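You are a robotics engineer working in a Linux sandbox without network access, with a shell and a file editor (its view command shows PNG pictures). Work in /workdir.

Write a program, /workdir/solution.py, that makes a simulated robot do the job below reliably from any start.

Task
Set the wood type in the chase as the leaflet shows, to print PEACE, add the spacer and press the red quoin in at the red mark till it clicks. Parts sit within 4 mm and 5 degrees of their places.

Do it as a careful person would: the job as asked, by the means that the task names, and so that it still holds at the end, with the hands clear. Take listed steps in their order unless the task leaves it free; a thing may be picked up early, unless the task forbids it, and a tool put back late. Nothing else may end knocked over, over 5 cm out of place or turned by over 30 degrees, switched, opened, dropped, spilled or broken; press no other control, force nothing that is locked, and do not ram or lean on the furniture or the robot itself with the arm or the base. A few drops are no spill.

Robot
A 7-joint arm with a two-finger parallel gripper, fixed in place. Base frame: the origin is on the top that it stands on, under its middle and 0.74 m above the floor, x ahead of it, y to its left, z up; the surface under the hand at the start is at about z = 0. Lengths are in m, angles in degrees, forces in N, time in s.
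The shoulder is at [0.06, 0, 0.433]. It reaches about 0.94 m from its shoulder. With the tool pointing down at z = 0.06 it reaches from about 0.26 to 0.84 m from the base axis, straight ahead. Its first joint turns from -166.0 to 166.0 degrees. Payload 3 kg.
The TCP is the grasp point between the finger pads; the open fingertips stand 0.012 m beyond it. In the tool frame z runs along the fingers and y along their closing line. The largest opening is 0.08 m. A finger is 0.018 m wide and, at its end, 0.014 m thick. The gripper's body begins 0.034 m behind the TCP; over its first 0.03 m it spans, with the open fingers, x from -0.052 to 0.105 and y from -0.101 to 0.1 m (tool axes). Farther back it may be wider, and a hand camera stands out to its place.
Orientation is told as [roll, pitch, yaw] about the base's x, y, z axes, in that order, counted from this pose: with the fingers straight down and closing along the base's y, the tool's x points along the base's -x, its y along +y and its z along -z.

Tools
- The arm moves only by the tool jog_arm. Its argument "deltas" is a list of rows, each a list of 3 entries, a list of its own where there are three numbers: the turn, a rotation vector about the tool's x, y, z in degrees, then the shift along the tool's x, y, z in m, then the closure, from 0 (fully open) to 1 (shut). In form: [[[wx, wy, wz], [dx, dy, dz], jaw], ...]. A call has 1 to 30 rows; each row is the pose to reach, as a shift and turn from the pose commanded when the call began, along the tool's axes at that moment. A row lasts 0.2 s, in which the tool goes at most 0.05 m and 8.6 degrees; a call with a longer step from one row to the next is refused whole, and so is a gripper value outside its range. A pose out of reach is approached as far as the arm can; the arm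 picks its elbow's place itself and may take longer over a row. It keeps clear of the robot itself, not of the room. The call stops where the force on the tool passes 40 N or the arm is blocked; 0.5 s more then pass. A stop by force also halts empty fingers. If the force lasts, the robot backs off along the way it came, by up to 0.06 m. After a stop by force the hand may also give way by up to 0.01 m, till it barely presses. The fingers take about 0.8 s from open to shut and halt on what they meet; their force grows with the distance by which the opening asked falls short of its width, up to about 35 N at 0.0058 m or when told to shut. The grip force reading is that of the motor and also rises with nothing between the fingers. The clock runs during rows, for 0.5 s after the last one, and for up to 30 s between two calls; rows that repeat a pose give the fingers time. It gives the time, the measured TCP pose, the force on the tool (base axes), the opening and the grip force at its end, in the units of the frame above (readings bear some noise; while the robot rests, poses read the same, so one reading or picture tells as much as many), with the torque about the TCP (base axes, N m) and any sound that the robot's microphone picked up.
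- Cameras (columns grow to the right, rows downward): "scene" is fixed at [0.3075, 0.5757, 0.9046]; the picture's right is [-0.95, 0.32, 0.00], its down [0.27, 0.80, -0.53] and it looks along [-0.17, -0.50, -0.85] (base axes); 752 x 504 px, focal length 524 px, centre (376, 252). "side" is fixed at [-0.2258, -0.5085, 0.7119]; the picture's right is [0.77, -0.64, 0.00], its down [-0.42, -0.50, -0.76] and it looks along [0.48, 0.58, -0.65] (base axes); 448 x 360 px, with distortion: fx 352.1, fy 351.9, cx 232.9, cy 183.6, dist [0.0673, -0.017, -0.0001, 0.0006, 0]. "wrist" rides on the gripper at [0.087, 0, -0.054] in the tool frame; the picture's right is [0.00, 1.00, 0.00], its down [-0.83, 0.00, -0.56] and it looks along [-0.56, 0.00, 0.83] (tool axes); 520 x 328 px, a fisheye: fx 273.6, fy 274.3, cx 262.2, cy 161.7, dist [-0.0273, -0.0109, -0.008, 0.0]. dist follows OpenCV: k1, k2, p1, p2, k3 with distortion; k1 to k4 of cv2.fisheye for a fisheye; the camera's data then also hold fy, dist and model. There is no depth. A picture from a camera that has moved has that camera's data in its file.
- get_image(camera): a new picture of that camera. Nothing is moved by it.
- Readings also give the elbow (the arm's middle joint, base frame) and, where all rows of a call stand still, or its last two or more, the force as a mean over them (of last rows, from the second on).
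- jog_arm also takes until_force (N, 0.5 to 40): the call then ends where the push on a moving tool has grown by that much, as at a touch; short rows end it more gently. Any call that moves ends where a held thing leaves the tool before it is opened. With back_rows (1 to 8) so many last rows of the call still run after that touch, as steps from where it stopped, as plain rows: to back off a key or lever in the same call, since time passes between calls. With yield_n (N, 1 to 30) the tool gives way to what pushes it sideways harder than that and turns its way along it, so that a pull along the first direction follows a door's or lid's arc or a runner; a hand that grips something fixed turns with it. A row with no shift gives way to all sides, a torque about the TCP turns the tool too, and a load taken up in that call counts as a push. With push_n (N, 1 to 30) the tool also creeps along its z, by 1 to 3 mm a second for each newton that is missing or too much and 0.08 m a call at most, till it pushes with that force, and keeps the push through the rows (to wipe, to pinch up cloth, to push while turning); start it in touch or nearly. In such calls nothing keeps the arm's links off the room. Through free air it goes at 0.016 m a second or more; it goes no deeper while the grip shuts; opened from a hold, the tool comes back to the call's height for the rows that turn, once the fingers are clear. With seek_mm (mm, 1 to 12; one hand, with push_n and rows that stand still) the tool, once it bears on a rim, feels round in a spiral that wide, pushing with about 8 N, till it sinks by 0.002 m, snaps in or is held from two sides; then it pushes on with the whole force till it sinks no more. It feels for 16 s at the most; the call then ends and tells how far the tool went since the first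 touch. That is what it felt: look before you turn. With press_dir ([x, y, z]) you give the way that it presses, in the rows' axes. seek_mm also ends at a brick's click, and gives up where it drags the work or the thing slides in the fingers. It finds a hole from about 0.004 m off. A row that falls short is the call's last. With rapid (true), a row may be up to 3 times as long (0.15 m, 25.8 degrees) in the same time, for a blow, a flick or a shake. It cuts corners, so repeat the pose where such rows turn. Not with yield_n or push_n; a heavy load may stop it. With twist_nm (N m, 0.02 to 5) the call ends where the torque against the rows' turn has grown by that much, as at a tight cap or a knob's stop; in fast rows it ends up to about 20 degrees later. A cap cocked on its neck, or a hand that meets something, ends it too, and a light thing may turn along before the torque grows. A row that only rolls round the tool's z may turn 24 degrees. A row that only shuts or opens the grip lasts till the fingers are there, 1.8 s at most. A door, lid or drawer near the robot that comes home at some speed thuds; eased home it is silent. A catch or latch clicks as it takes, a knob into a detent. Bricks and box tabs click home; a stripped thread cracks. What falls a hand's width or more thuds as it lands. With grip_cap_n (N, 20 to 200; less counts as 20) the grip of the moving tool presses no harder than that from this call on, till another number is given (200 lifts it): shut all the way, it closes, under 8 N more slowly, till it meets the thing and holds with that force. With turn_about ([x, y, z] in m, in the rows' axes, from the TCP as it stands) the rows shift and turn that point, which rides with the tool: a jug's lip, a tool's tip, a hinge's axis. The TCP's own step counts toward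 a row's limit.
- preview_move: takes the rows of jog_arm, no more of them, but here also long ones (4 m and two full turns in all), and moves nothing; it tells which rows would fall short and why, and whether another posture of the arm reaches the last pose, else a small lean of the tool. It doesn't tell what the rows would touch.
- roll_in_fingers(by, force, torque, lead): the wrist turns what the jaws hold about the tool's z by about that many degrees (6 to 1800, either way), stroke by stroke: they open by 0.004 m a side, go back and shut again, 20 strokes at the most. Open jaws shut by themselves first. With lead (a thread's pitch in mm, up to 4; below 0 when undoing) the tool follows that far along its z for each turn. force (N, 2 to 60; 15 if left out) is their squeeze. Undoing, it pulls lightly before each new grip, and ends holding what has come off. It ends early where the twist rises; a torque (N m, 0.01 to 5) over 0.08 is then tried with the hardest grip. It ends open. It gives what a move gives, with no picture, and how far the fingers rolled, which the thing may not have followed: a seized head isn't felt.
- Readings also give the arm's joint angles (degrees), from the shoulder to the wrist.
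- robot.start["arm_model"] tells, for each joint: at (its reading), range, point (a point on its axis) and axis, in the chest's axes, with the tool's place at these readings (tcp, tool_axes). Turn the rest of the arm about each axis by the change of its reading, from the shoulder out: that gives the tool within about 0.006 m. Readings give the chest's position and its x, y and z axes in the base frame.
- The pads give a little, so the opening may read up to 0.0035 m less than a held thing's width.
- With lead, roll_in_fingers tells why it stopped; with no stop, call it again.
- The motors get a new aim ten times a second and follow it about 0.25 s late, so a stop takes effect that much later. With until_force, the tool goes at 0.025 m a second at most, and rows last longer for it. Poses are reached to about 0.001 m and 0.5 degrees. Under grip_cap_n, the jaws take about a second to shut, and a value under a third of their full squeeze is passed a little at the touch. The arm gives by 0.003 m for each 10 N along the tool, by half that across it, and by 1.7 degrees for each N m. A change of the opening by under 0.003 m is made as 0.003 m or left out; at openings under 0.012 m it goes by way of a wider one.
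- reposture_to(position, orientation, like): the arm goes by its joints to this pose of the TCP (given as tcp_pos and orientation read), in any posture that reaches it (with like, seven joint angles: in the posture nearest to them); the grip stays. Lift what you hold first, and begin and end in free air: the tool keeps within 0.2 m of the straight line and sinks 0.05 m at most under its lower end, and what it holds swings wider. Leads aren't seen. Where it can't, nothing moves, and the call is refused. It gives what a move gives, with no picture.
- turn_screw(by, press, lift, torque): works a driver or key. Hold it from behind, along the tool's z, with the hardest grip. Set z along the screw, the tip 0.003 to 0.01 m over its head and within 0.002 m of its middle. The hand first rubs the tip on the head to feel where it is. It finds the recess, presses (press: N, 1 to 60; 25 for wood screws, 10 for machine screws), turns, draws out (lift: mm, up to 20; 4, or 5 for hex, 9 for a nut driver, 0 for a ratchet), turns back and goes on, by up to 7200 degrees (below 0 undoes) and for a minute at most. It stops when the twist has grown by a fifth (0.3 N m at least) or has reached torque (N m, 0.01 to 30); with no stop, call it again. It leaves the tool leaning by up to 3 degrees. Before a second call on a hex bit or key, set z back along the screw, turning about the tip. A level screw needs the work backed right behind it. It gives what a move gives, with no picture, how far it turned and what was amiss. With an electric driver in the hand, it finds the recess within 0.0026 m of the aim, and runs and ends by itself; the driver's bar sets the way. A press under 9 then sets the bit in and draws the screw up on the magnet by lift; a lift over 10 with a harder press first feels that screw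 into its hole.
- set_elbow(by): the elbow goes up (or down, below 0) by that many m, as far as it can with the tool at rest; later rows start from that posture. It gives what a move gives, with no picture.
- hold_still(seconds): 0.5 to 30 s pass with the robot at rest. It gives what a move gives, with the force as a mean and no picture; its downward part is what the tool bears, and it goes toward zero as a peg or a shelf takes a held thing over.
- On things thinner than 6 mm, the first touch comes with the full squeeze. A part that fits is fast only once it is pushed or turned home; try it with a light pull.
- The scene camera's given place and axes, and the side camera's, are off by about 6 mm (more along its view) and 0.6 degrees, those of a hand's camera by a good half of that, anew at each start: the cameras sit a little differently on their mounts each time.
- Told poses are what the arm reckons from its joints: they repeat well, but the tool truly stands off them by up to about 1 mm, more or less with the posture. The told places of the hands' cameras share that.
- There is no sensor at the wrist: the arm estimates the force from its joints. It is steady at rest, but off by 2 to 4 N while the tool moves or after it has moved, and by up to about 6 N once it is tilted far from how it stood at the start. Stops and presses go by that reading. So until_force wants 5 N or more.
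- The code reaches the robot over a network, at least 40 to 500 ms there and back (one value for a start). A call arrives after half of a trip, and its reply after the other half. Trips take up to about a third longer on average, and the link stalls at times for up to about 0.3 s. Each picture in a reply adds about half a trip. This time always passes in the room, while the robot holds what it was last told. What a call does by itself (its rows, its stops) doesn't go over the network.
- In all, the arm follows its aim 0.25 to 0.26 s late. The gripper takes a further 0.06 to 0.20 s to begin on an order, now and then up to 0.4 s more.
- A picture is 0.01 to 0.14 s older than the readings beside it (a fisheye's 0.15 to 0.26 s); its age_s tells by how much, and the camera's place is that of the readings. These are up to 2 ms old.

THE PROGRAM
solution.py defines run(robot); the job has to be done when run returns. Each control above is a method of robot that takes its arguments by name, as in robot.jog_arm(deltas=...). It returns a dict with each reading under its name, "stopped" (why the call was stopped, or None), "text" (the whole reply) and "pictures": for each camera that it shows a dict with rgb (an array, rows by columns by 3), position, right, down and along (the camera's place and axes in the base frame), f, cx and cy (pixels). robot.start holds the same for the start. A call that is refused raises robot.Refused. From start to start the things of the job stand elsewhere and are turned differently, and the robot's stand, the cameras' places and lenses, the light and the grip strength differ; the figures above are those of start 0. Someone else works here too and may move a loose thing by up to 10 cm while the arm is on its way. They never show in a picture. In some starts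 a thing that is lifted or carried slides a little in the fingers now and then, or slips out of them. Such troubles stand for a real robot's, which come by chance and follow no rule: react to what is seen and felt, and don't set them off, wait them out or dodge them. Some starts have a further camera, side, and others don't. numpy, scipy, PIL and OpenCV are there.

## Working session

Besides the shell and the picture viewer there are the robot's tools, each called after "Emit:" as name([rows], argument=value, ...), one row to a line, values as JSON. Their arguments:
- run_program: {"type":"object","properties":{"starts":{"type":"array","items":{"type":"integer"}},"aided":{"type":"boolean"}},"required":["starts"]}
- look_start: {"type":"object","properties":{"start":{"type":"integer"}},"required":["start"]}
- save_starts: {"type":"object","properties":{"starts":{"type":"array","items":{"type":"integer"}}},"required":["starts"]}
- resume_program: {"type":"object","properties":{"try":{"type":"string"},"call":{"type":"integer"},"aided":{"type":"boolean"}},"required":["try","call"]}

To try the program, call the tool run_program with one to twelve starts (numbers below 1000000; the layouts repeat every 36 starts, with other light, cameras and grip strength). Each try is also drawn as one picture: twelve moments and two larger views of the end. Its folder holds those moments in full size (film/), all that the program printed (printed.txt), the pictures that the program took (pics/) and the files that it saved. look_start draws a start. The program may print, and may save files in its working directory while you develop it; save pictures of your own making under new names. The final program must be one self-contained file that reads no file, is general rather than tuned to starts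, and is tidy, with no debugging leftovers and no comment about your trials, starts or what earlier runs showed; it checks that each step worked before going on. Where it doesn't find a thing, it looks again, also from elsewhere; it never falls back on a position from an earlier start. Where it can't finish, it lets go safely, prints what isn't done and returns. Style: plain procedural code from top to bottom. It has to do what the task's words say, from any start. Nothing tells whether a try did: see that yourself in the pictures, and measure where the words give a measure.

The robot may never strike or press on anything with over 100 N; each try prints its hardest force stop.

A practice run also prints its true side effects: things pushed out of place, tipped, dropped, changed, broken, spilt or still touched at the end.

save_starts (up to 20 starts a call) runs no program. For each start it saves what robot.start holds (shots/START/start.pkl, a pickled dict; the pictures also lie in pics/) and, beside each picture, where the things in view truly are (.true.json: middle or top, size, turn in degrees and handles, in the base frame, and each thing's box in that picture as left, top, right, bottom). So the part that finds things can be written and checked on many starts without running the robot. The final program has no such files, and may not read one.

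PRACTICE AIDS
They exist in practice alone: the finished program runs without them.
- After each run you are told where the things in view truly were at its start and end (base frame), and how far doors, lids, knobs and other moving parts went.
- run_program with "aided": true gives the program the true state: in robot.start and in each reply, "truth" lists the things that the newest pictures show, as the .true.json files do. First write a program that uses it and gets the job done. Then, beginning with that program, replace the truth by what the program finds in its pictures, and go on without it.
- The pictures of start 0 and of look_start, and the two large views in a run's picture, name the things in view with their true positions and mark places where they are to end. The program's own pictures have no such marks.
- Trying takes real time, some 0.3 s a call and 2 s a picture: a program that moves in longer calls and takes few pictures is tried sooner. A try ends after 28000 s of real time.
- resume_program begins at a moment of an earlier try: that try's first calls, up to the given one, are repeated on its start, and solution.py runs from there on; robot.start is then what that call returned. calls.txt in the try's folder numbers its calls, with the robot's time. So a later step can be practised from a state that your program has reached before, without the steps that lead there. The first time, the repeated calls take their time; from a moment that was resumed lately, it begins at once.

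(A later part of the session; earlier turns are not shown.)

```bash
cd /workdir && cat src/f_plan.py src/g_hand.py
```

```text
# ---------------------------------------------------------------- planning grips and places
# A grip is the tool's pose in a part's frame. A way holds the tool's poses from hovering down to its work.
PAD = 8.4 * MM  # from the TCP to the middle of the pads' tips
DEPTHS, DEPTH_COSTS = np.array([3.2, 5.5, 7.5]) * MM, np.array([0.8, 0.1, 0])
PICK_ROOM, RELEASE_ROOM = 9 * MM, 4.5 * MM  # by how much the jaws are wider than the part
SLIDE = 3 * MM  # how far short of its slot a part is lowered
BOARD_SLIDE = 43 * MM
LEEWAY = 2 * MM  # how much of the solids' margins may be given up when there is no other way
REGRIP_COST, GRAZE_COST, DEAD_END = 2.5, 25, 60


def sink_grips(kind, frames, depths):
    """Grips that point at a part's middle as the frames do, with the pads that deep in its body."""
    relief = RELIEF * Z * (kind in GLYPHS)
    to_face = ((SIZE[kind] - relief) / 2 / (np.abs(frames[..., :3, 2]) + 1e-9)).min(-1)
    return pose_of(position=-relief / 2) @ frames @ shift(z=depths - to_face - PAD)


def square_grips(kind, step=7.5):
    """The grips across each pair of a part's faces, from all around and at each depth, with their costs."""
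    across = np.array([turn(Z, angle) for angle in (0, 180, 90, -90)] + [turn(X, 90), turn(X, -90)])
    frames = (across[:, None] @ DOWN @ turn(Y, np.arange(0, 360, step))).reshape(-1, 1, 4, 4)
    return sink_grips(kind, frames, DEPTHS).reshape(-1, 4, 4), np.tile(DEPTH_COSTS, len(frames))


def askew_grips(part):
    """Level grips from any side, which hold a part by its edges where the hand cannot get square to its faces."""
    yaw, tilt, depth = grid(np.arange(0, 360, 7.5), np.arange(-30, 53, 7.5), DEPTHS[1:])
    frames = invert(pose_of(part.pose[:3, :3])) @ turn(Z, yaw) @ DOWN @ turn(Y, tilt)
    grips = sink_grips(part.kind, frames, depth)
    return grips, (skew_of(grips) / 15) ** 2


def skew_of(grips):
    return np.degrees(np.arccos(np.minimum(np.abs(grips[..., :3, 1]).max(-1), 1)))


def grip_width(kind, grips):
    return np.abs(grips[..., :3, 1]) @ SIZE[kind]


def ways_to(poses, grips):
    """The ways for taking parts at these poses, or for putting them there."""
    upmost = np.abs(poses[..., 2, :3]) == np.abs(poses[..., 2, :3]).max(-1, keepdims=True)
    up = unit((poses[..., :3, :3] @ (np.sign(poses[..., 2, :3]) * upmost)[..., None])[..., 0])
    above = pose_of(position=0.026 * up) @ poses @ grips
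    return np.stack([above @ shift(z=-0.025), above, poses @ grips], -3)


def way_costs(job, ways, opening, but):
    """What each way costs: inf where it is barred, and more where the hand has failed before."""
    _, strain, gap = check_ways(ways, opening, all_solids(job, but))
    tightness = np.where(gap > 0, 1.5 * np.exp(-np.abs(gap) / (1.5 * MM)), GRAZE_COST - 2 * gap / MM)
    costs = np.where(gap > -LEEWAY, strain + tightness + 2 * (1 - ways[:, -1, 2, 2] ** 2), np.inf)
    for failed in job.failed:
        costs += 3 * (length(spot(ways[:, -1]) - spot(failed)) < 0.012) * (angle_between(ways[:, -1], failed) < 10)
    return costs


def grip_costs(job, part, poses, grips, room):
    """What it costs to have the hand at a part, for poses of the part and grips that broadcast together."""
    poses, grips = np.broadcast_arrays(poses, grips)
    tools = poses @ grips
    costs = np.full(tools.shape[:-2], np.inf)
    downward = (tools[..., 2, 2] < -0.57) & (np.abs(tools[..., 2, 1]) < 0.55)
    costs[downward] = way_costs(job, ways_to(poses[downward], grips[downward]),
                                grip_width(part.kind, grips[downward]) + room, part)
    return costs


def slot_pose(job, slot):
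    """Where a part of the line belongs. The quoin takes the middle of what the others leave."""
    end = CHANNEL_HALF[0] - sum(WIDTH[kind] for kind in LINE[:slot]) * MM
    size = SIZE[LINE[slot]]
    x = (end - CHANNEL_HALF[0]) / 2 if LINE[slot] == "quoin" else end - size[0] / 2
    return job.chase @ shift(x, 0, FLOOR + size[2] / 2)


def like_poses(kind):
    """The turns that leave a standing part looking the same."""
    return turn(Z, np.array([0] if kind in GLYPHS else [0, 180]))


def finger_way(job, part, touches, direction, stroke, opening):
    """Of the tool poses that touch a part, the best to come down beside it and then push it by a stroke, or None."""
    start = pose_of(position=-4 * MM * direction) @ touches
    above = shift(z=0.02) @ start
    ways = np.stack([above @ shift(z=-0.025), above, start, pose_of(position=stroke * direction) @ touches], 1)
    costs = way_costs(job, ways, opening, part)
    costs[(costs > GRAZE_COST) | (check_ways(ways[:, :3], opening, all_solids(job))[2] <= 0)] = np.inf
    return ways[np.argmin(costs + 200 * touches[:, 2, 3])] if np.isfinite(costs.min()) else None


def pushing_way(job, part, slot, short):
    """The way for pushing a part home that stands short of its slot, or None.

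    The pad of one open finger pushes, since rubber keeps the part from rolling; the other passes over the line.
    """
    back = spot(invert(job.chase) @ slot_pose(job, slot))[0] - short - SIZE[part.kind][0] / 2
    side, tilt, height = grid([-1, 1], np.arange(-30, 53, 7.5), np.array([4, 5.5, 7, 8.5]) * MM)
    touches = (job.chase @ shift(back, 0, RAIL_TOP + height) @ turn(Y, -12) @ turn(Z, 90 * side) @ DOWN
               @ turn(Y, tilt) @ shift(0, -side * OPEN / 2, -FINGERTIP))
    return finger_way(job, part, touches, job.chase[:3, 0], short, OPEN)


def chase_places(job, part, slot, grips):
    """For each grip, the cost of the best place to let go in the channel, and that place in the slot's frame.

    Where the hand has no room at the slot, the part is set down short of it or let go a little above the floor.
    """
    room = spot(invert(job.chase) @ slot_pose(job, slot))[0] + CHANNEL_HALF[0] - SIZE[part.kind][0] / 2 - MM
    shorts = [0] if part.kind == "quoin" else np.unique(np.minimum([SLIDE, 0.019, 0.06, 0.12], room))
    shorts = [short for short in shorts if short <= SLIDE or pushing_way(job, part, slot, short) is not None]
    highs = np.arange(1, 14 if part.kind == "quoin" else 8, 2) * MM
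    short, high, like = grid(shorts, highs, range(len(like_poses(part.kind))))
    places = shift(-short, 0, high) @ like_poses(part.kind)[like]
    extra = (short > SLIDE) * (REGRIP_COST + 1) + short * 20 + high * 200
    costs = np.full((len(places), len(grips)), np.inf)
    for i in np.argsort(extra):
        open_to_better = (costs.min(0) > extra[i] + 1) & (skew_of(grips) < 5)
        costs[i, open_to_better] = extra[i] + grip_costs(job, part, slot_pose(job, slot) @ places[i],
                                                         grips[open_to_better], RELEASE_ROOM)
    return costs.min(0) + 3 * (1 - grips[:, 2, 2] ** 2), places[costs.argmin(0)]


def slid(job, move):
    """The job as it would stand with the board and all the parts moved by a step."""
    after, move = SimpleNamespace(**vars(job)), shift(*move)
    after.board, after.chase = move @ job.board, move @ job.chase
    after.parts = [SimpleNamespace(kind=part.kind, pose=move @ part.pose) for part in job.parts]
    return after


def setting_cost(job, slot, move):
    """What it costs at best to put a slot's part in once the board has moved, inf if the hand has no room for it."""
    after, (grips, costs) = slid(job, move), square_grips(LINE[slot])
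    moving = [solid(after.board, (0, 0, 0), (*BOARD_HALF, BOARD_TOP))] + part_solids(after)
    poses, halves, radii = (np.array(column) for column in zip(*moving))
    to_leaflet = gaps(poses[None], halves, radii, room_solids(job)[-1:])[0]
    after.parts = [SimpleNamespace(kind=LINE[earlier], pose=slot_pose(after, earlier)) for earlier in range(slot)]
    costs = costs + chase_places(after, SimpleNamespace(kind=LINE[slot]), slot, grips)[0]
    return costs.min() + max(15 - to_leaflet / MM, 0) / 3 * bool(np.any(move))


def free_spots(job, part, count):
    """Spots on the board with room around them, at a handy reach and near the part."""
    x, y = grid(np.arange(-0.32, 0.321, 0.02), np.arange(-0.095, 0.1, 0.019))
    frames = job.board @ shift(x, y, BOARD_TOP)
    solids = room_solids(job) + part_solids(job, part) + [solid(job.chase, (0, 0, 0), (*PLATE_HALF, RAIL_TOP))]
    room = gaps(frames[:, None] @ shift(z=0.02), np.zeros(3), np.zeros(1), solids)
    merit = np.where(room > 0.036, np.minimum(room, 0.085), -np.inf) - 0.04 * length(spot(frames) - spot(part.pose))
    merit -= (length(spot(frames) - SHOULDER * X) - 0.47) ** 2
    chosen = []
    while len(chosen) < count and np.isfinite(merit.max()):
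        chosen.append(merit.argmax())
        merit[length(spot(frames) - spot(frames[chosen[-1]])) < 0.07] = -np.inf
    return frames[chosen]


def board_rests(job, part, slot):
    """Poses on the board where a part can be gripped anew, and what it costs to go on from each."""
    grips, costs = square_grips(part.kind)
    frames = (free_spots(job, part, 5)[:, None] @ turn(Z, np.arange(0, 360, 30))).reshape(-1, 4, 4)
    onward = np.minimum(costs + chase_places(job, part, slot, grips)[0], DEAD_END)
    setting = np.argsort(onward)[:16]
    turning = np.nonzero((np.abs(np.abs(grips[:, 2, 2]) - np.sqrt(0.5)) < 0.01) & (costs == 0))[0]
    rests, later = [], []
    for rest in [rest for kind, rest in RESTS if kind == part.kind]:
        quarters = 1 - round(rest[2, 2])
        useful = turning[grips[turning, 2, 2] * (quarters - 1.5) > 0] if quarters else setting
        rest_cost = onward.min() + 4 * REGRIP_COST * quarters if quarters else onward[setting]
        rests.append(frames @ rest)
        later.append((grip_costs(job, part, rests[-1][:, None], grips[useful], PICK_ROOM) + rest_cost).min(1))
    return np.concatenate(rests), np.minimum(np.concatenate(later), 2 * DEAD_END) + REGRIP_COST


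def board_places(job, part, rests, later, grips):
    """For each grip, the cost of the best place to let go on the board, and that place.

    The hand cannot tilt a whole quarter turn, so a part may be set on an edge from which it tips onto its face.
    """
    tilt = np.degrees(np.arcsin(np.clip((rests[:, None] @ grips)[..., 2, 0], -1, 1)))
    lean = np.clip(np.clip(tilt, -24, 42) - tilt, -16, 16)
    places = rests[:, None] @ turn(grips[:, :3, 1], lean)
    places = shift(z=BOARD_TOP - lowest(part.kind, places)) @ places
    costs = grip_costs(job, part, places, grips, RELEASE_ROOM) + later[:, None] + np.abs(lean) / 20
    return costs.min(0), places[costs.argmin(0), np.arange(len(grips))]


def plan_move(job, part, slot, grips, costs, to_chase=True):
    """Choose among grips with their costs. Returns the grip, the pose to let go at and whether that is in the chase."""
    options = []
    if to_chase:
        onward, places = chase_places(job, part, slot, grips)
        options.append((costs + onward, slot_pose(job, slot) @ places, True))
    if not options or options[0][0].min() > 2 * REGRIP_COST:
        rests, later = board_rests(job, part, slot)
        if len(rests):
            onward, places = board_places(job, part, rests, later, grips)
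            options.append((costs + onward, places, False))
    totals, places, in_chase = min(options, key=lambda option: option[0].min(), default=([np.inf], None, False))
    best = np.argmin(totals)
    if not np.isfinite(totals[best]):
        return None
    return SimpleNamespace(grip=grips[best], place=places[best], in_chase=in_chase, cost=totals[best])


def plan_pick(job, part, slot):
    """Plan with square grips and room to spare, and if that is costly also with less room and with askew grips."""
    best = None
    for (grips, costs), room, extra in ((square_grips(part.kind), PICK_ROOM, 0),
                                        (square_grips(part.kind, 1.5), 5 * MM, 4), (askew_grips(part), 5 * MM, 8)):
        costs = costs + extra + grip_costs(job, part, part.pose, grips, room)
        able = np.argsort(costs)[:min(np.isfinite(costs).sum(), 150)]
        plan = plan_move(job, part, slot, grips[able], costs[able]) if len(able) else None
        if plan and (best is None or plan.cost < best.cost):
            best = SimpleNamespace(**vars(plan), opening=min(grip_width(part.kind, plan.grip) + room, OPEN))
        if best and best.cost < GRAZE_COST:
            break
    return best


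# ---------------------------------------------------------------- handling parts
def creep(job, goal, force, step):
    """Move toward a pose till the push has grown by a force. Returns how far from it the tool is then."""
    jog(job, goal, step, until_force=force)
    return length(spot(tool_pose(job)) - spot(goal))


def noted(job, way, worked):
    """Pass on whether a step along a way worked. If it didn't, later plans prefer other ways."""
    if not worked:
        job.failed.append(way[-1])
    return worked


def go_to(job, way, opening, but):
    """Travel to the start of a way, in a posture that can follow it."""
    joints, _, gap = check_ways(way[None], opening, all_solids(job, but))
    return noted(job, way, gap[0] > -LEEWAY - MM and travel(job, joints[0, 0]) and settle_at(job, way[0], 2 * MM))


def come_down(job, way):
    """Go on from the start of a way down to its work, feeling for anything in between."""
    return noted(job, way, settle_at(job, way[1]) and creep(job, way[2], 10, 4 * MM) < 2.5 * MM)


def withdraw(job):
    """Rise straight up from the work, then draw back along the fingers."""
    above = shift(z=0.026) @ tool_pose(job)
    jog(job, above, 0.01)
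    jog(job, above @ shift(z=-0.025))


def holding(job):
    """Whether the part is still between the jaws. If it isn't, it is to be looked for under the hand."""
    if job.held is not None and job.reply["gripper_width"] < 8 * MM:
        print(f"The {job.held.kind} slipped out of the fingers.")
        job.held.pose = shift(*spot(tool_pose(job))[:2], 0.022)
        job.held = None
    return job.held is not None


def refit_part(job, views, part):
    """A known part's pose as fitted to the views."""
    level = np.abs(part.pose[2, :3]).max() > 0.9999
    doubt = [3, 3, 0, 0, 0, 5] if level else [2, 2, 2, 3, 3, 3]
    return refine_part(views, part.kind, part.pose, np.eye(4), doubt, room_solids(job) + part_solids(job, part))


def refit_chase(job, views):
    """Fit the chase to close views, as the arm reckons its place in this posture. Returns whether it fits."""
    solids = room_solids(job) + [(part.pose, SIZE[part.kind] / 2, MM) for part in job.parts]
    pose, _, share = fit_edges(views, CHASE_EDGES, shift(z=-job.chase[2, 3]) @ job.chase,
                               [1.5 * MM, 2 * MM, 0.5 * MM, 0, 0, 0.7], np.array([4, 2.5, 1.5, 1]) * MM, solids)
    if share > 0.4:
        set_chase(job, pose)
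    return share > 0.4


def measure_grip(job, view):
    """See how the part sits in the fingers; it may have slid."""
    kind, expected, fits = job.held.kind, view.tool @ invert(job.grip), []
    for slid, way in [(0, 0)] + list(zip(*grid(np.array([3, 6, 9]) * MM, [-40, 0, 40]))):
        start = pose_of(position=slid * (view.tool @ turn(Y, way))[:3, 2]) @ expected
        pose = refine_part([view], kind, start, view.tool, [0.4, 0.3, 0.4, 1, 0.6, 1])
        quality = agreement(job, [view], kind, pose)[1]
        if quality > 0.2:
            fits.append((quality - 40 * length(spot(pose) - spot(expected)), pose))
    job.held.pose = max(fits, key=lambda fit: fit[0], default=(0, expected))[1]
    job.grip = invert(job.held.pose) @ view.tool


def shut_grip(job, part):
    """The grip once the jaws have shut: they centre the part and, unless they hold it by its edges, turn it square."""
    in_tool = invert(tool_pose(job)) @ part.pose
    axis = np.abs(in_tool[1, :3]).argmax()
    if job.reply["gripper_width"] < SIZE[part.kind][axis] + MM:
        swing = np.cross(in_tool[:3, axis] * np.sign(in_tool[1, axis]), Y)
        in_tool = shift(z=PAD) @ turn(unit(swing), np.degrees(np.arcsin(length(swing)))) @ shift(z=-PAD) @ in_tool
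    in_tool[1, 3] = 0
    return invert(in_tool)


def pick(job, part, plan):
    """Take a part after a last look from just above it. Returns whether it is held."""
    set_jaws(job, plan.opening)
    if not go_to(job, ways_to(part.pose, plan.grip), plan.opening, part):
        return False
    view, solids = take_view(job), room_solids(job) + part_solids(job, part)
    part.pose = refit_part(job, [view] + part.views, part)
    in_sight = seen_by(view, spot(part.pose)[None], solids)[0]
    if in_sight and agreement(job, [view], part.kind, part.pose, solids)[1] < 0.1:
        return False
    way = ways_to(part.pose, plan.grip)
    if come_down(job, way):
        face_to_face = SIZE[part.kind][np.abs(plan.grip[:3, 1]).argmax()]
        if noted(job, way, face_to_face - 5 * MM < set_jaws(job, 0) < grip_width(part.kind, plan.grip) + 3 * MM):
            job.held, job.grip = part, shut_grip(job, part)
        else:
            set_jaws(job, plan.opening + 4 * MM)
    jog(job, way[1], 0.008)
    jog(job, way[0])
    return holding(job)


def let_go(job):
    part, job.held = job.held, None
    part.pose = tool_pose(job) @ invert(job.grip)
    set_jaws(job, max(grip_width(part.kind, job.grip), job.reply["gripper_width"]) + RELEASE_ROOM)
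    withdraw(job)


def lower_into_chase(job, way, slot):
    """Lower the held part between the rails, feeling to both sides if it meets one, and slide it up to the line."""
    for aside in np.array([0, 1.2, -1.2]) * MM:
        goal = pose_of(position=job.chase[:3, 1] * aside) @ way[2]
        if not settle_at(job, shift(z=0.013) @ goal) or not holding(job):
            return False
        if creep(job, goal, 9, 1.5 * MM) < 2.5 * MM:
            short = -spot(invert(slot_pose(job, slot)) @ goal @ invert(job.grip))[0]
            if MM < short < SLIDE + MM:
                creep(job, pose_of(position=job.chase[:3, 0] * (short + 1.5 * MM)) @ tool_pose(job), 5, 0.5 * MM)
            return True
    return False


def lower_onto_board(job, way):
    """Lower the held part till it bears. Returns whether that is on the board, and not on top of something."""
    return settle_at(job, way[1], MM) and creep(job, shift(z=-MM) @ way[2], 7, 2.5 * MM) < 11 * MM


def deliver(job, slot, tries_at_chase=4):
    """Set the held part into the chase or, where that can't be done with this grip, down on the board."""
    for attempt in range(tries_at_chase + 3):
        plan = plan_move(job, job.held, slot, job.grip[None], np.zeros(1), attempt < tries_at_chase)
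        if plan is None:
            break
        place, opening = invert(job.chase) @ plan.place, grip_width(job.held.kind, job.grip) + RELEASE_ROOM
        way = ways_to(plan.place, job.grip)
        arrived = go_to(job, way, opening, job.held) and noted(job, way, settle_at(job, way[1], MM))
        view = take_view(job)
        if not holding(job):
            return
        measure_grip(job, view)
        if not arrived:
            continue
        aligned = not plan.in_chase or refit_chase(job, [view])
        way = ways_to(job.chase @ place, job.grip)
        down = aligned and check_ways(way[None], opening, all_solids(job))[2][0] > -LEEWAY
        down = down and (lower_into_chase(job, way, slot) if plan.in_chase else lower_onto_board(job, way))
        if holding(job) and noted(job, way, down):
            return let_go(job)
        withdraw(job)
        if not holding(job):
            return
    raise Unfinished(f"the {job.held.kind} could not be set down")


def bring_fingers(job, part, way, opening):
    set_jaws(job, opening)
    return go_to(job, way, opening, part) and come_down(job, way)


def push_home(job, part, slot):
    """Push a part along the channel till it meets the line. Returns whether the hand has room for that."""
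    along, short = job.chase[:3, 0], -spot(invert(slot_pose(job, slot)) @ part.pose)[0]
    way = pushing_way(job, part, slot, short)
    if way is None:
        return False
    if bring_fingers(job, part, way, OPEN):
        if short < 6 * MM or creep(job, pose_of(position=-5 * MM * along) @ way[3], 8, 3 * MM) < 2 * MM:
            creep(job, pose_of(position=3 * MM * along) @ way[3], 5, 0.5 * MM)
        part.pose = pose_of(position=along * (short + along @ (spot(tool_pose(job)) - spot(way[3])))) @ part.pose
        jog(job, pose_of(position=-3 * MM * along) @ tool_pose(job))
    withdraw(job)
    return True


def press_quoin(job, part, slot):
    """Press on the quoin with the shut fingertips till it clicks. Returns whether the hand has room for that."""
    top = slot_pose(job, slot) @ shift(z=SIZE["quoin"][2] / 2)
    proud = max(spot(part.pose)[2] + SIZE["quoin"][2] / 2 - top[2, 3], MM)
    yaw, tilt = grid(np.arange(0, 360, 90), np.arange(-30, 53, 7.5))
    touches = (top @ shift(z=proud) @ turn(Z, yaw) @ DOWN @ turn(Y, tilt)
               @ shift(np.sign(tilt) * FINGER_WIDTH / 2, 0, -FINGERTIP))
    way = finger_way(job, part, touches, -Z, proud, 0)
    if way is None:
        return False
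    if bring_fingers(job, part, way, 0):
        for force in (20, 32):
            creep(job, shift(z=-force * 0.45 * MM) @ way[3], force, MM)
            jog(job, way[2], 4 * MM)
            if job.clicked:
                break
    withdraw(job)
    return True


def drag_board(job, move):
    """Draw the gripped chase across the table, bearing up a little so that the board does not bind."""
    start = tool_pose(job)
    jog(job, shift(z=2 * MM) @ start)
    if not jog(job, shift(*move, 2 * MM) @ start, 2 * MM):
        jog(job, shift(*move) @ start, 2 * MM)
    moved = shift(*(spot(tool_pose(job)) - spot(start))[:2])
    for part in job.parts:
        if not part.placed and beyond_board(job, spot(part.pose)[None]).max() < 0:
            part.pose = moved @ part.pose
    job.board = moved @ job.board
    set_chase(job, moved @ job.chase)


def slide_board(job, goal):
    """Take the chase by its rails and draw it to a point, looking after each pull. Returns whether it got there."""
    x, yaw, tilt = grid(np.arange(-0.1, 0.11, 0.02), [0, 180], [-15, -7.5, 0, 7.5, 15])
    grips = shift(x, 0, FLOOR + 3 * MM + FINGERTIP + np.abs(tilt) * 0.15 * MM) @ turn(Z, yaw) @ DOWN @ turn(Y, tilt)
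    for pulls in range(5):
        views = []
        for _ in range(2):
            look_at(job, carry_points(job.chase, np.outer([-1, 0, 1], X * 0.1)), 0.2, views)
        if not views or not refit_chase(job, views):
            survey(job)
        move = (goal - spot(job.chase))[:2]
        if length(move) < 3 * MM:
            return True
        costs = 40 * np.abs(x) + sum(way_costs(state, ways_to(state.chase, grips), OPEN, None)
                                     for state in (job, slid(job, move)))
        if pulls == 4 or not np.isfinite(costs.min()):
            return False
        way = ways_to(job.chase, grips[costs.argmin()])
        if bring_fingers(job, None, way, OPEN) and set_jaws(job, 0) > 2 * RAILS_HALF[1] - 5 * MM:
            drag_board(job, move)
        set_jaws(job, OPEN)
        withdraw(job)
```

```bash
cd /workdir && cat dev.py hook_log.py ed.py lg.sh sm.sh t16.py t17.py t18.py
```

```text
from sol import *; import sol,time,pickle,sys,lay; from mont import mont
def mkjob(st):
    return SimpleNamespace(reply=st,mount=np.zeros(6),board=None,fixed_eyes=[],parts=[],clicked=False,failed=[],held=None,grip=None,chase=None)
def trueboard(s):
    c,yaw,_=lay.board(s); return flat(c[0],c[1],yaw)
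def perr(a,b):
    d=invert(b)@a; return (spot(d)*1000).round(1).tolist(),round(float(angle_between(a,b)),1)
import glob
RECS={int(f.split('start')[1].split('/')[0]):f for f in sorted(glob.glob('/workdir/runs/01[56]_start*/rec.pkl'))}
def load(s,f=None):
    L=pickle.load(open(f or RECS[s],'rb')); st=L[0][3]; job=mkjob(st); job.lens=st['pictures']['wrist']
    job.wrist_camera=invert(tool_pose(job))@camera_pose(job.lens)
    job.first=[make_view(job,c,p) for c,p in st['pictures'].items()]; V=[]
    for n,tag,k,o in L[1:]:
        if 'tcp_pos' in o: job.reply=o
        if n=='get_image':
            v=make_view(job,k['camera'],o['pictures'][k['camera']]); v.tag=tag; v.truth=[dict(t,name=lay.short(t['name'])) for t in o.get('truth',[])]; v.width=job.reply['gripper_width']; V.append(v)
    return job,V
def truths(V):
    T={}
    for v in V:
        for t in v.truth: T[t['name'],tuple(np.round(t['centre'],2))]=t
    return list(T.values())
def draw(v,items,k=2,crop=None):
    im=cv2.resize((255*np.clip(v.lens['rgb'][:,:,::-1]/np.percentile(v.lens['rgb'],99),0,1)**.8).astype(np.uint8),None,fx=k,fy=k,interpolation=cv2.INTER_CUBIC)
    for model,pose,col in items:
        for u in edges_in_view(v,model,pose)[1]: cv2.circle(im,tuple(np.round(((u+.5)*k-.5)*16).astype(int)),12,col,-1,16,4)
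    if crop is not None:
        c=(pixels(v,crop[0])*k).astype(int); r=int(crop[1]*274/length(spot(v.pose)-crop[0])*k)
        im=cv2.resize(cv2.getRectSubPix(im,(2*r,2*r),(float(c[0]),float(c[1]))),(crop[2],crop[2]),interpolation=cv2.INTER_AREA)
    return im
import os
def calib(s):
    job,V=load(s); W=[v for v in V if v.tag=='survey']; f=f'/workdir/cache/{s}.pkl'
    p,job.mount,L=pickle.load(open(f,'rb')); set_board(job,p,.004); job.leaflet=L
    for v in V: v.pose=v.told@nudge(job.mount)
    points = board_area(job, -0.01); points = points[beyond_board(job, points).max(1) < -0.005]
    job.board_colour=np.median(np.concatenate([sample(view.colour, pixels(view, points))[seen_by(view, points, all_solids(job))] for view in W]), 0).astype(np.float32)
    return job,V,W
KIND={k.lower():k for k in WIDTH}
def tilt(p): return np.degrees(np.arccos(np.clip(p[2,2],-1,1)))
def judge(g,t):
    if g is None: return False,'none'
    d=length(spot(g.pose)-t['centre'])*1000; dt=tilt(g.pose)-t['tilt']; dy=(yaw_of(g.pose)-t['yaw']+180)%360-180
    if g.kind=='spacer': dy=(dy+90)%180-90; dt=0 if t['tilt']>45 else dt
    if g.kind=='quoin': dy=(dy+90)%180-90
    if t['tilt']>45: dy=0
    return g.kind==KIND[t['name']] and d<3 and abs(dt)<5 and abs(dy)<5, f"{g.kind} d{d:.1f} t{dt:.0f} y{dy:.0f} s{g.score*1000:.0f} q{g.quality:.2f}"
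def truejob(s,sign=1):
    st=lay.start(s); job=mkjob(st); set_board(job,trueboard(s),.004); job.lens=st['pictures']['wrist']
    job.wrist_camera=invert(tool_pose(job))@camera_pose(job.lens); job.fixed_eyes=[p['position'] for c,p in st['pictures'].items() if c!='wrist']
    for t in lay.things(s):
        c=np.array(t['centre'])
        if t['name']=='leaflet':
            l=spot(invert(job.board)@shift(*c)); job.leaflet=leaflet_poses(job,l[0],l[1]-.0965,(t['yaw']-yaw_of(job.board)+90)%180-90)
        if t['name'] not in KIND: continue
        R=turn(Z,t['yaw'])
        if t['tilt']>150: R=R@turn(Y,180)
        elif t['tilt']>50: R=R@turn(Y,90*sign)
        if 0<abs(t['tilt']-90*round(t['tilt']/90)):
            b=beyond_board(job,c[None])[0]; out=job.board[:3,b.argmax()]*np.sign(job.board[:3,b.argmax()]@(c-spot(job.board)))
            R=turn(np.cross(Z,out),abs(t['tilt']-90*round(t['tilt']/90)))@R
        job.parts.append(SimpleNamespace(kind=KIND[t['name']],pose=shift(*c)@R,placed=False,named=True))
    return job
def gtxt(kind,pose,g):
    T=pose@g; return f"{'xyz'[np.abs(g[:3,1]).argmax()]}{np.degrees(np.arcsin(T[2,0])):.0f}"

class Run:
    def __init__(s,d):
        s.d=glob.glob(f'/workdir/runs/{d}')[0]; s.rec=pickle.load(open(s.d+'/rec.pkl','rb')); s.snap=pickle.load(open(s.d+'/snap.pkl','rb'))
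    def job(s,sn):
        st=s.rec[0][3]; job=mkjob(st); job.lens=st['pictures']['wrist']; job.wrist_camera=invert(tool_pose(job))@camera_pose(job.lens)
        job.mount,job.board,job.chase,job.leaflet,job.board_colour,job.grip=[sn[k] for k in('mount','board','chase','leaflet','colour','grip')]; job.leaflet_doubt=.004
        job.fixed_eyes=[p['position'] for c,p in st['pictures'].items() if c!='wrist']
        for k,p,pl,h in sn['parts']:
            job.parts.append(SimpleNamespace(kind=k,pose=p.copy(),placed=pl,named=True,views=[],guesses=[]))
            if h: job.held=job.parts[-1]
        job.reply=[o for _,_,_,o in s.rec[:sn['n']] if 'tcp_pos' in o][-1]
        return job
    def view(s,job,n):
        """last picture before call n"""
        i=max(i for i in range(n) if s.rec[i][0]=='get_image'); keep=job.reply; job.reply=s.rec[i-1][3]
        c=s.rec[i][2]['camera']; v=make_view(job,c,s.rec[i][3]['pictures'][c]); job.reply=keep; v.n=i
        v.truth=[dict(t,name=lay.short(t['name'])) for t in s.rec[i][3].get('truth',[])]; return v
    def at(s,n,name=None):
        return s.job([x for x in s.snap if x['n']<=n and (name is None or x['name']==name)][-1])
def plot(job,centre,half=.16,px=440,mark=None,extra=()):
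    im=np.full((px,px,3),255,np.uint8); F=invert(pose_of(job.board[:3,:3],centre))
    def uv(P): q=carry_points(F,P); return np.c_[px/2+q[:,0]/half*px/2,px/2-q[:,1]/half*px/2]
    def box(pose,h,col,t=1): cv2.polylines(im,[cv2.convexHull(uv(carry_points(pose,corners_of(np.array(h)))).astype(np.int32))],True,col,t,16)
    box(job.board,(*BOARD_HALF,0),(0,160,220)); box(job.chase,(*RAILS_HALF,0),(0,0,0)); box(job.chase,(*CHANNEL_HALF,0),(0,0,0)); box(*stand_solids()[0][:2],(200,0,0),2); box(job.leaflet,(*LEAFLET_HALF,0),(0,150,0))
    for r in (.25,.8): cv2.circle(im,tuple(uv(SHOULDER[None])[0].astype(int).tolist()),int(r/half*px/2),(200,200,200))
    for p in job.parts:
        box(p.pose,SIZE[p.kind]/2,(0,0,255) if p is mark else (90,90,90)); cv2.putText(im,f"{p.kind}{tilt(p.pose):.0f}",tuple((uv(spot(p.pose)[None])[0]+[-14,4]).astype(int).tolist()),0,.4,(0,0,0))
    for pose,h in extra: box(pose,h,(200,0,200))
    return im
import pickle, time, traceback, sys
LOG=open('log.txt','w'); DEPTH=[0]; REC=[]; JOB=[None]
def say(*a): print(' '*DEPTH[0]+' '.join(str(x) for x in a),file=LOG,flush=True)
def mm(v): return np.round(np.array(v)*1000,1).tolist()
class Rec:
    def __init__(s, r): s.r=r; s.start=r.start; s.Refused=r.Refused; REC.append(('start','',{},r.start)); s.t=0; s.truth={}
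    def __getattr__(s, n):
        def f(**k):
            t=time.time()
            try: o=getattr(s.r,n)(**k)
            except s.r.Refused as e:
                say('REFUSED',n,str(e)[:200]); raise
            s.t+=time.time()-t
            REC.append((n,'',k,o))
            for t in o.get('truth',[]): s.truth[t['name'],tuple(np.round(t['centre'],2)) if 'letter e' in t['name'] else 0]=t
            if o.get('stopped') and 'as much as was asked' not in o['stopped']: say('#',len(REC)-1,'STOP',n,o['stopped'][:70],o['contact_force'])
            if o.get('heard'): say('#',len(REC)-1,'HEARD',o['heard'],n,o.get('contact_force'))
            return o
        return f
def ptxt(p):
    if p is None: return 'None'
    j=JOB[0]; q=invert(j.chase)@p.pose
    return f"{p.kind}{mm(spot(q))} y{yaw_of(q):.1f} t{np.degrees(np.arccos(np.clip(q[2,2],-1,1))):.0f} q{p.quality:.2f} s{p.score*1000:.0f} v{len(p.views)}"
def etxt(d): return f"{mm(spot(d))} {np.round(Rotation.from_matrix(d[:3,:3]).as_rotvec(degrees=True),1).tolist()}"
def ttxt(p):
    T=list(JOB[0].robot.truth.values())
    if not T or p is None: return ''
    t=min([t for t in T if t['size'][1]==.042],key=lambda t:length(spot(p.pose)-t['centre']))
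    return f"| true {t['name'][:8]} d{mm((spot(p.pose)-t['centre'])@JOB[0].chase[:3,:3])} y{(yaw_of(p.pose)-t['yaw']+180)%360-180:.0f} t{t['tilt']}"
def wrap(name,after=None,before=None,enter=False):
    g=globals(); f=g[name]
    def w(*a,**k):
        b=before(*a) if before else None
        if enter: say(f'{name} #{len(REC)}',b if isinstance(b,str) else ''); DEPTH[0]+=1
        try: r=f(*a,**k)
        finally: DEPTH[0]-=enter
        if after:
            t=after(r,b,*a)
            if t: say(name+':',t)
        return r
    g[name]=w
def force(j): return np.round(np.array(j.reply['contact_force'])@j.chase[:3,:3],1).tolist()
def plantxt(r,b,j,part,slot):
    if r is None: return 'NONE'
    ax='xyz'[np.abs(r.grip[:3,1]).argmax()]; t=lambda P:f"{np.degrees(np.arcsin((P@r.grip)[2,0])):.0f}"
    return f"{ax} {t(part.pose)}->{t(r.place)} {'chase' if r.in_chase else 'board'} {mm(spot(invert(slot_pose(j,slot))@r.place))} c{r.cost:.1f}"
wrap('begin',lambda r,b,*a:JOB.__setitem__(0,r))
for n in('survey','search_near','search_widely','deliver','push_home','press_quoin','stand_clear','slide_board','proofread'):
    if n in globals(): wrap(n,enter=True)
wrap('set_part',before=lambda j,s:LINE[s],enter=True)
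wrap('list_parts',lambda r,b,j,*a:'; '.join(ptxt(p)+('' if p.named else ' UNNAMED') for p in j.parts if not p.placed))
wrap('inspect',lambda r,b,j,p:f'#{len(REC)} '+ptxt(r)+ttxt(r))
wrap('plan_pick',plantxt)
wrap('pick',lambda r,b,j,p,g:f"{r} w{j.reply['gripper_width']} hover {etxt(invert(b)@p.pose)}",lambda j,p,g:p.pose.copy(),enter=True)
wrap('measure_grip',lambda r,b,j,v:etxt(pose_of(b[:3,:3].T)@j.grip@invert(b)@pose_of(b[:3,:3])*0+invert(pose_of(position=spot(invert(b))))@invert(j.grip)@b@pose_of(position=spot(invert(b))))+f" q{agreement(j,[v],j.held.kind,j.held.pose)[1]:.2f}"+ttxt(j.held),lambda j,v:j.grip.copy())
wrap('refit_chase',lambda r,b,j,v:f"{r} {etxt(invert(b)@j.chase)}",lambda j,v:j.chase.copy())
wrap('creep',lambda r,b,j,g,f,s:f"#{len(REC)-1} {mm((spot(tool_pose(j))-spot(g))@j.chase[:3,:3])} F{force(j)} {'stop' if j.reply['stopped'] else ''}")
wrap('go_to',lambda r,b,*a:None if r else 'FAILED')
wrap('travel',lambda r,b,*a:None if r else 'FAILED')
wrap('settle_at',lambda r,b,j,g,*a:None if r else 'FAILED '+etxt(invert(g)@tool_pose(j))+str(j.reply['joint angles']))
SNAP=[]
def snap(name,j,**k): SNAP.append(dict(name=name,n=len(REC),mount=j.mount.copy(),board=j.board,chase=j.chase,leaflet=j.leaflet,colour=j.board_colour,grip=j.grip,held=j.held and j.held.kind,parts=[(p.kind,p.pose.copy(),p.placed,p is j.held) for p in j.parts],**k))
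for n in ('measure_grip','inspect','pick','refit_chase'):
    wrap(n,lambda r,b,j,*a,n=n:snap(n+'>',j),lambda j,*a,n=n:snap(n,j))
_run=run
def run(robot):
    robot=Rec(robot); t0=time.time()
    try: _run(robot)
    except Exception: traceback.print_exc(); say(traceback.format_exc())
    say('real',round(time.time()-t0),'in calls',round(robot.t),'calls',len(REC),'robot time',JOB[0].reply['time_s'])
    pickle.dump(REC,open('rec.pkl','wb')); pickle.dump(SNAP,open('snap.pkl','wb'))
import glob
def sub(a,b,count=1):
    hits=[f for f in glob.glob('/workdir/src/*.py') if a in open(f).read()]
    assert len(hits)==1,(a,hits); s=open(hits[0]).read(); assert s.count(a)==count,(a,s.count(a)); open(hits[0],'w').write(s.replace(a,b))
def setdef(name,text):
    """replace a top-level def (text may hold several defs, or be empty)"""
    hits=[f for f in glob.glob('/workdir/src/*.py') if f'\ndef {name}(' in '\n'+open(f).read()]
    assert len(hits)==1,(name,hits); s=open(hits[0]).read(); i=('\n'+s).index(f'\ndef {name}('); j=s.find('\n\n\n',i); j=len(s) if j<0 else j+3
    open(hits[0],'w').write(s[:i]+(text.strip('\n')+'\n\n\n' if text.strip() else '')+s[j:])
#!/bin/bash
# lg.sh run from-pattern [lines]
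sed -n "/$2/,\$p" runs/$1/log.txt | grep -v "refit_chase: True" | cut -c1-${4:-150} | head -${3:-60}
#!/bin/bash
# summary of anomalies in a batch: sm.sh 023
for d in runs/$1_start*; do echo "== $d $(tail -1 $d/log.txt)"; grep -E "FAILED|REFUSED|STOP|NONE|pick: False|search_|survey #[1-9][0-9]|push_home|slide_board|Traceback|UNNAMED|inspect: #[0-9]+ None|c[2-9][0-9]\.[0-9]|c[0-9]{3}\.|measure_grip.* q(-|0\.[012])|refit_chase: False" $d/log.txt | cut -c1-${2:-110}; done
from dev import *
R=Run('024_start38'); job=R.at(336,'inspect'); E=[p for p in job.parts if p.kind=='E' and not p.placed][0]
print([(p.kind,p.placed,(spot(invert(job.chase)@p.pose)*1000).round(1).tolist()) for p in job.parts])
I=[i for i in range(330,346) if R.rec[i][0]=='get_image']; print(I)
views=[R.view(job,i+1) for i in I]; forget(job,E); ims=[]
for k in range(1,len(views)+1):
    c0=job.chase.copy(); ok=refit_chase(job,views[:k]); print(ok,perr(job.chase,c0))
    point=spot(E.pose); V=best_views(job,views[:k],point,4); print([v.n for v in V])
    G=guesses_at(job,V,point,list(GLYPHS),room_solids(job)+part_solids(job))
    for g in sorted(G,key=lambda g:-g.score)[:5]: print('  ',g.kind,(spot(invert(job.chase)@g.pose)*1000).round(1),round(yaw_of(invert(job.chase)@g.pose)),round(tilt(g.pose)),round(g.score,3),round(g.quality,2))
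    print('  slot',agreement(job,V,'E',refine_part(V,'E',slot_pose(job,5),job.chase,[2,1,.5,0,0,2]),room_solids(job)+part_solids(job)))
    ims.append(draw(views[k-1],[(EDGES['E'],slot_pose(job,5),(0,255,0)),(CHASE_EDGES,job.chase,(255,0,255))],3,(point,.07,420)))
cv2.imwrite('v/a.png',np.hstack(ims))
from dev import *
def rails(job):
    mid,half=(RAILS_HALF+CHANNEL_HALF)/2,(RAILS_HALF-CHANNEL_HALF)/2
    return [solid(job.chase,(0,s*mid[1],0),(RAILS_HALF[0],half[1],RAIL_TOP)) for s in (-1,1)]+[solid(job.chase,(s*mid[0],0,0),(half[0],RAILS_HALF[1],RAIL_TOP)) for s in (-1,1)]
R=Run('024_start38'); job=R.at(336,'inspect'); E=[p for p in job.parts if p.kind=='E' and not p.placed][0]
I=[i for i in range(330,346) if R.rec[i][0]=='get_image']
views=[R.view(job,i+1) for i in I]; forget(job,E); point=spot(E.pose)
for k in range(1,4):
    refit_chase(job,views[:k]); V=best_views(job,views[:k],point,4)
    for extra in ([],rails(job)):
        S=room_solids(job)+part_solids(job)+extra
        G=guesses_at(job,V,point,list(GLYPHS),S); G.sort(key=lambda g:-g.score)
        print(k,len(extra),[(g.kind,round(float(g.score),3),round(float(g.quality),2)) for g in G[:3]], 'per view',[round(float(agreement(job,[v],'E',refine_part([v],'E',G[0].pose,job.chase,[1,1,1,0,0,0],S),S)[1]),2) for v in V])
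for a,b in ((346,361),(361,406)):
    views=[R.view(job,i+1) for i in range(a,b) if R.rec[i][0]=='get_image' and R.rec[i][2]['camera']=='wrist']
    P=map_points(job.chase,np.array([.17,.07]),3*MM,.022); H=hue_map(job,views,P); H0=H.copy()
    for part in job.parts: H[(np.abs(carry_points(invert(part.pose), P)) < SIZE[part.kind] / 2 + 8 * MM).all(-1)] = 0
    S=cv2.GaussianBlur(H,(0,0),3.5); print(S[length(P-point)<.02].max())
    cv2.imwrite(f'v/h{a}.png',cv2.resize(np.vstack([H0,S])*255,None,fx=5,fy=5,interpolation=0))
cv2.imwrite('v/a.png',np.hstack([cv2.imread('v/h346.png'),cv2.imread('v/h361.png')]))
from dev import *
R=Run('024_start46'); job=R.job(R.snap[0]); J2=R.at(170,'inspect>')
print('mount',job.mount*1000,J2.mount*1000,perr(job.board,J2.board))
st=R.rec[0][3]; j=mkjob(st); j.lens=job.lens; j.wrist_camera=job.wrist_camera
first=[R.view(j,i+1) for i in range(1,46) if R.rec[i][0]=='get_image']; print([v.n for v in first])
fixed=[v for v in first if R.rec[v.n][2]['camera']!='wrist' or v.n<8]
pose,lead=search_board(j,fixed,shift(.35),(.8,1.),8*MM,np.arange(0,360,3)); print(perr(pose,J2.board),lead)
close=first[len(fixed):]; set_board(j,pose,.05)
p=search_board(j,close[:3],j.board,(.48,.25),3*MM,np.arange(-6,6.1))[0]; print('3 views',perr(p,J2.board))
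p8=search_board(j,close,j.board,(.48,.25),3*MM,np.arange(-6,6.1))[0]; print('8 views',perr(p8,J2.board))
for start in (p,p8):
    j.mount=np.zeros(6)
    for v in close: v.pose=v.told
    q,m,share=fit_edges(close,BOARD_EDGES,start,[.01,.01,0,0,0,2],np.array([8,6,4,3,2,2])*MM,stand_solids(),j.mount); print(perr(q,J2.board),(m*1000).round(1),share)
cv2.imwrite('v/b.png',np.vstack([np.hstack([draw(v,[(BOARD_EDGES,job.board,(0,255,0))],1) for v in close[i:i+2]]) for i in (0,2)]))
```

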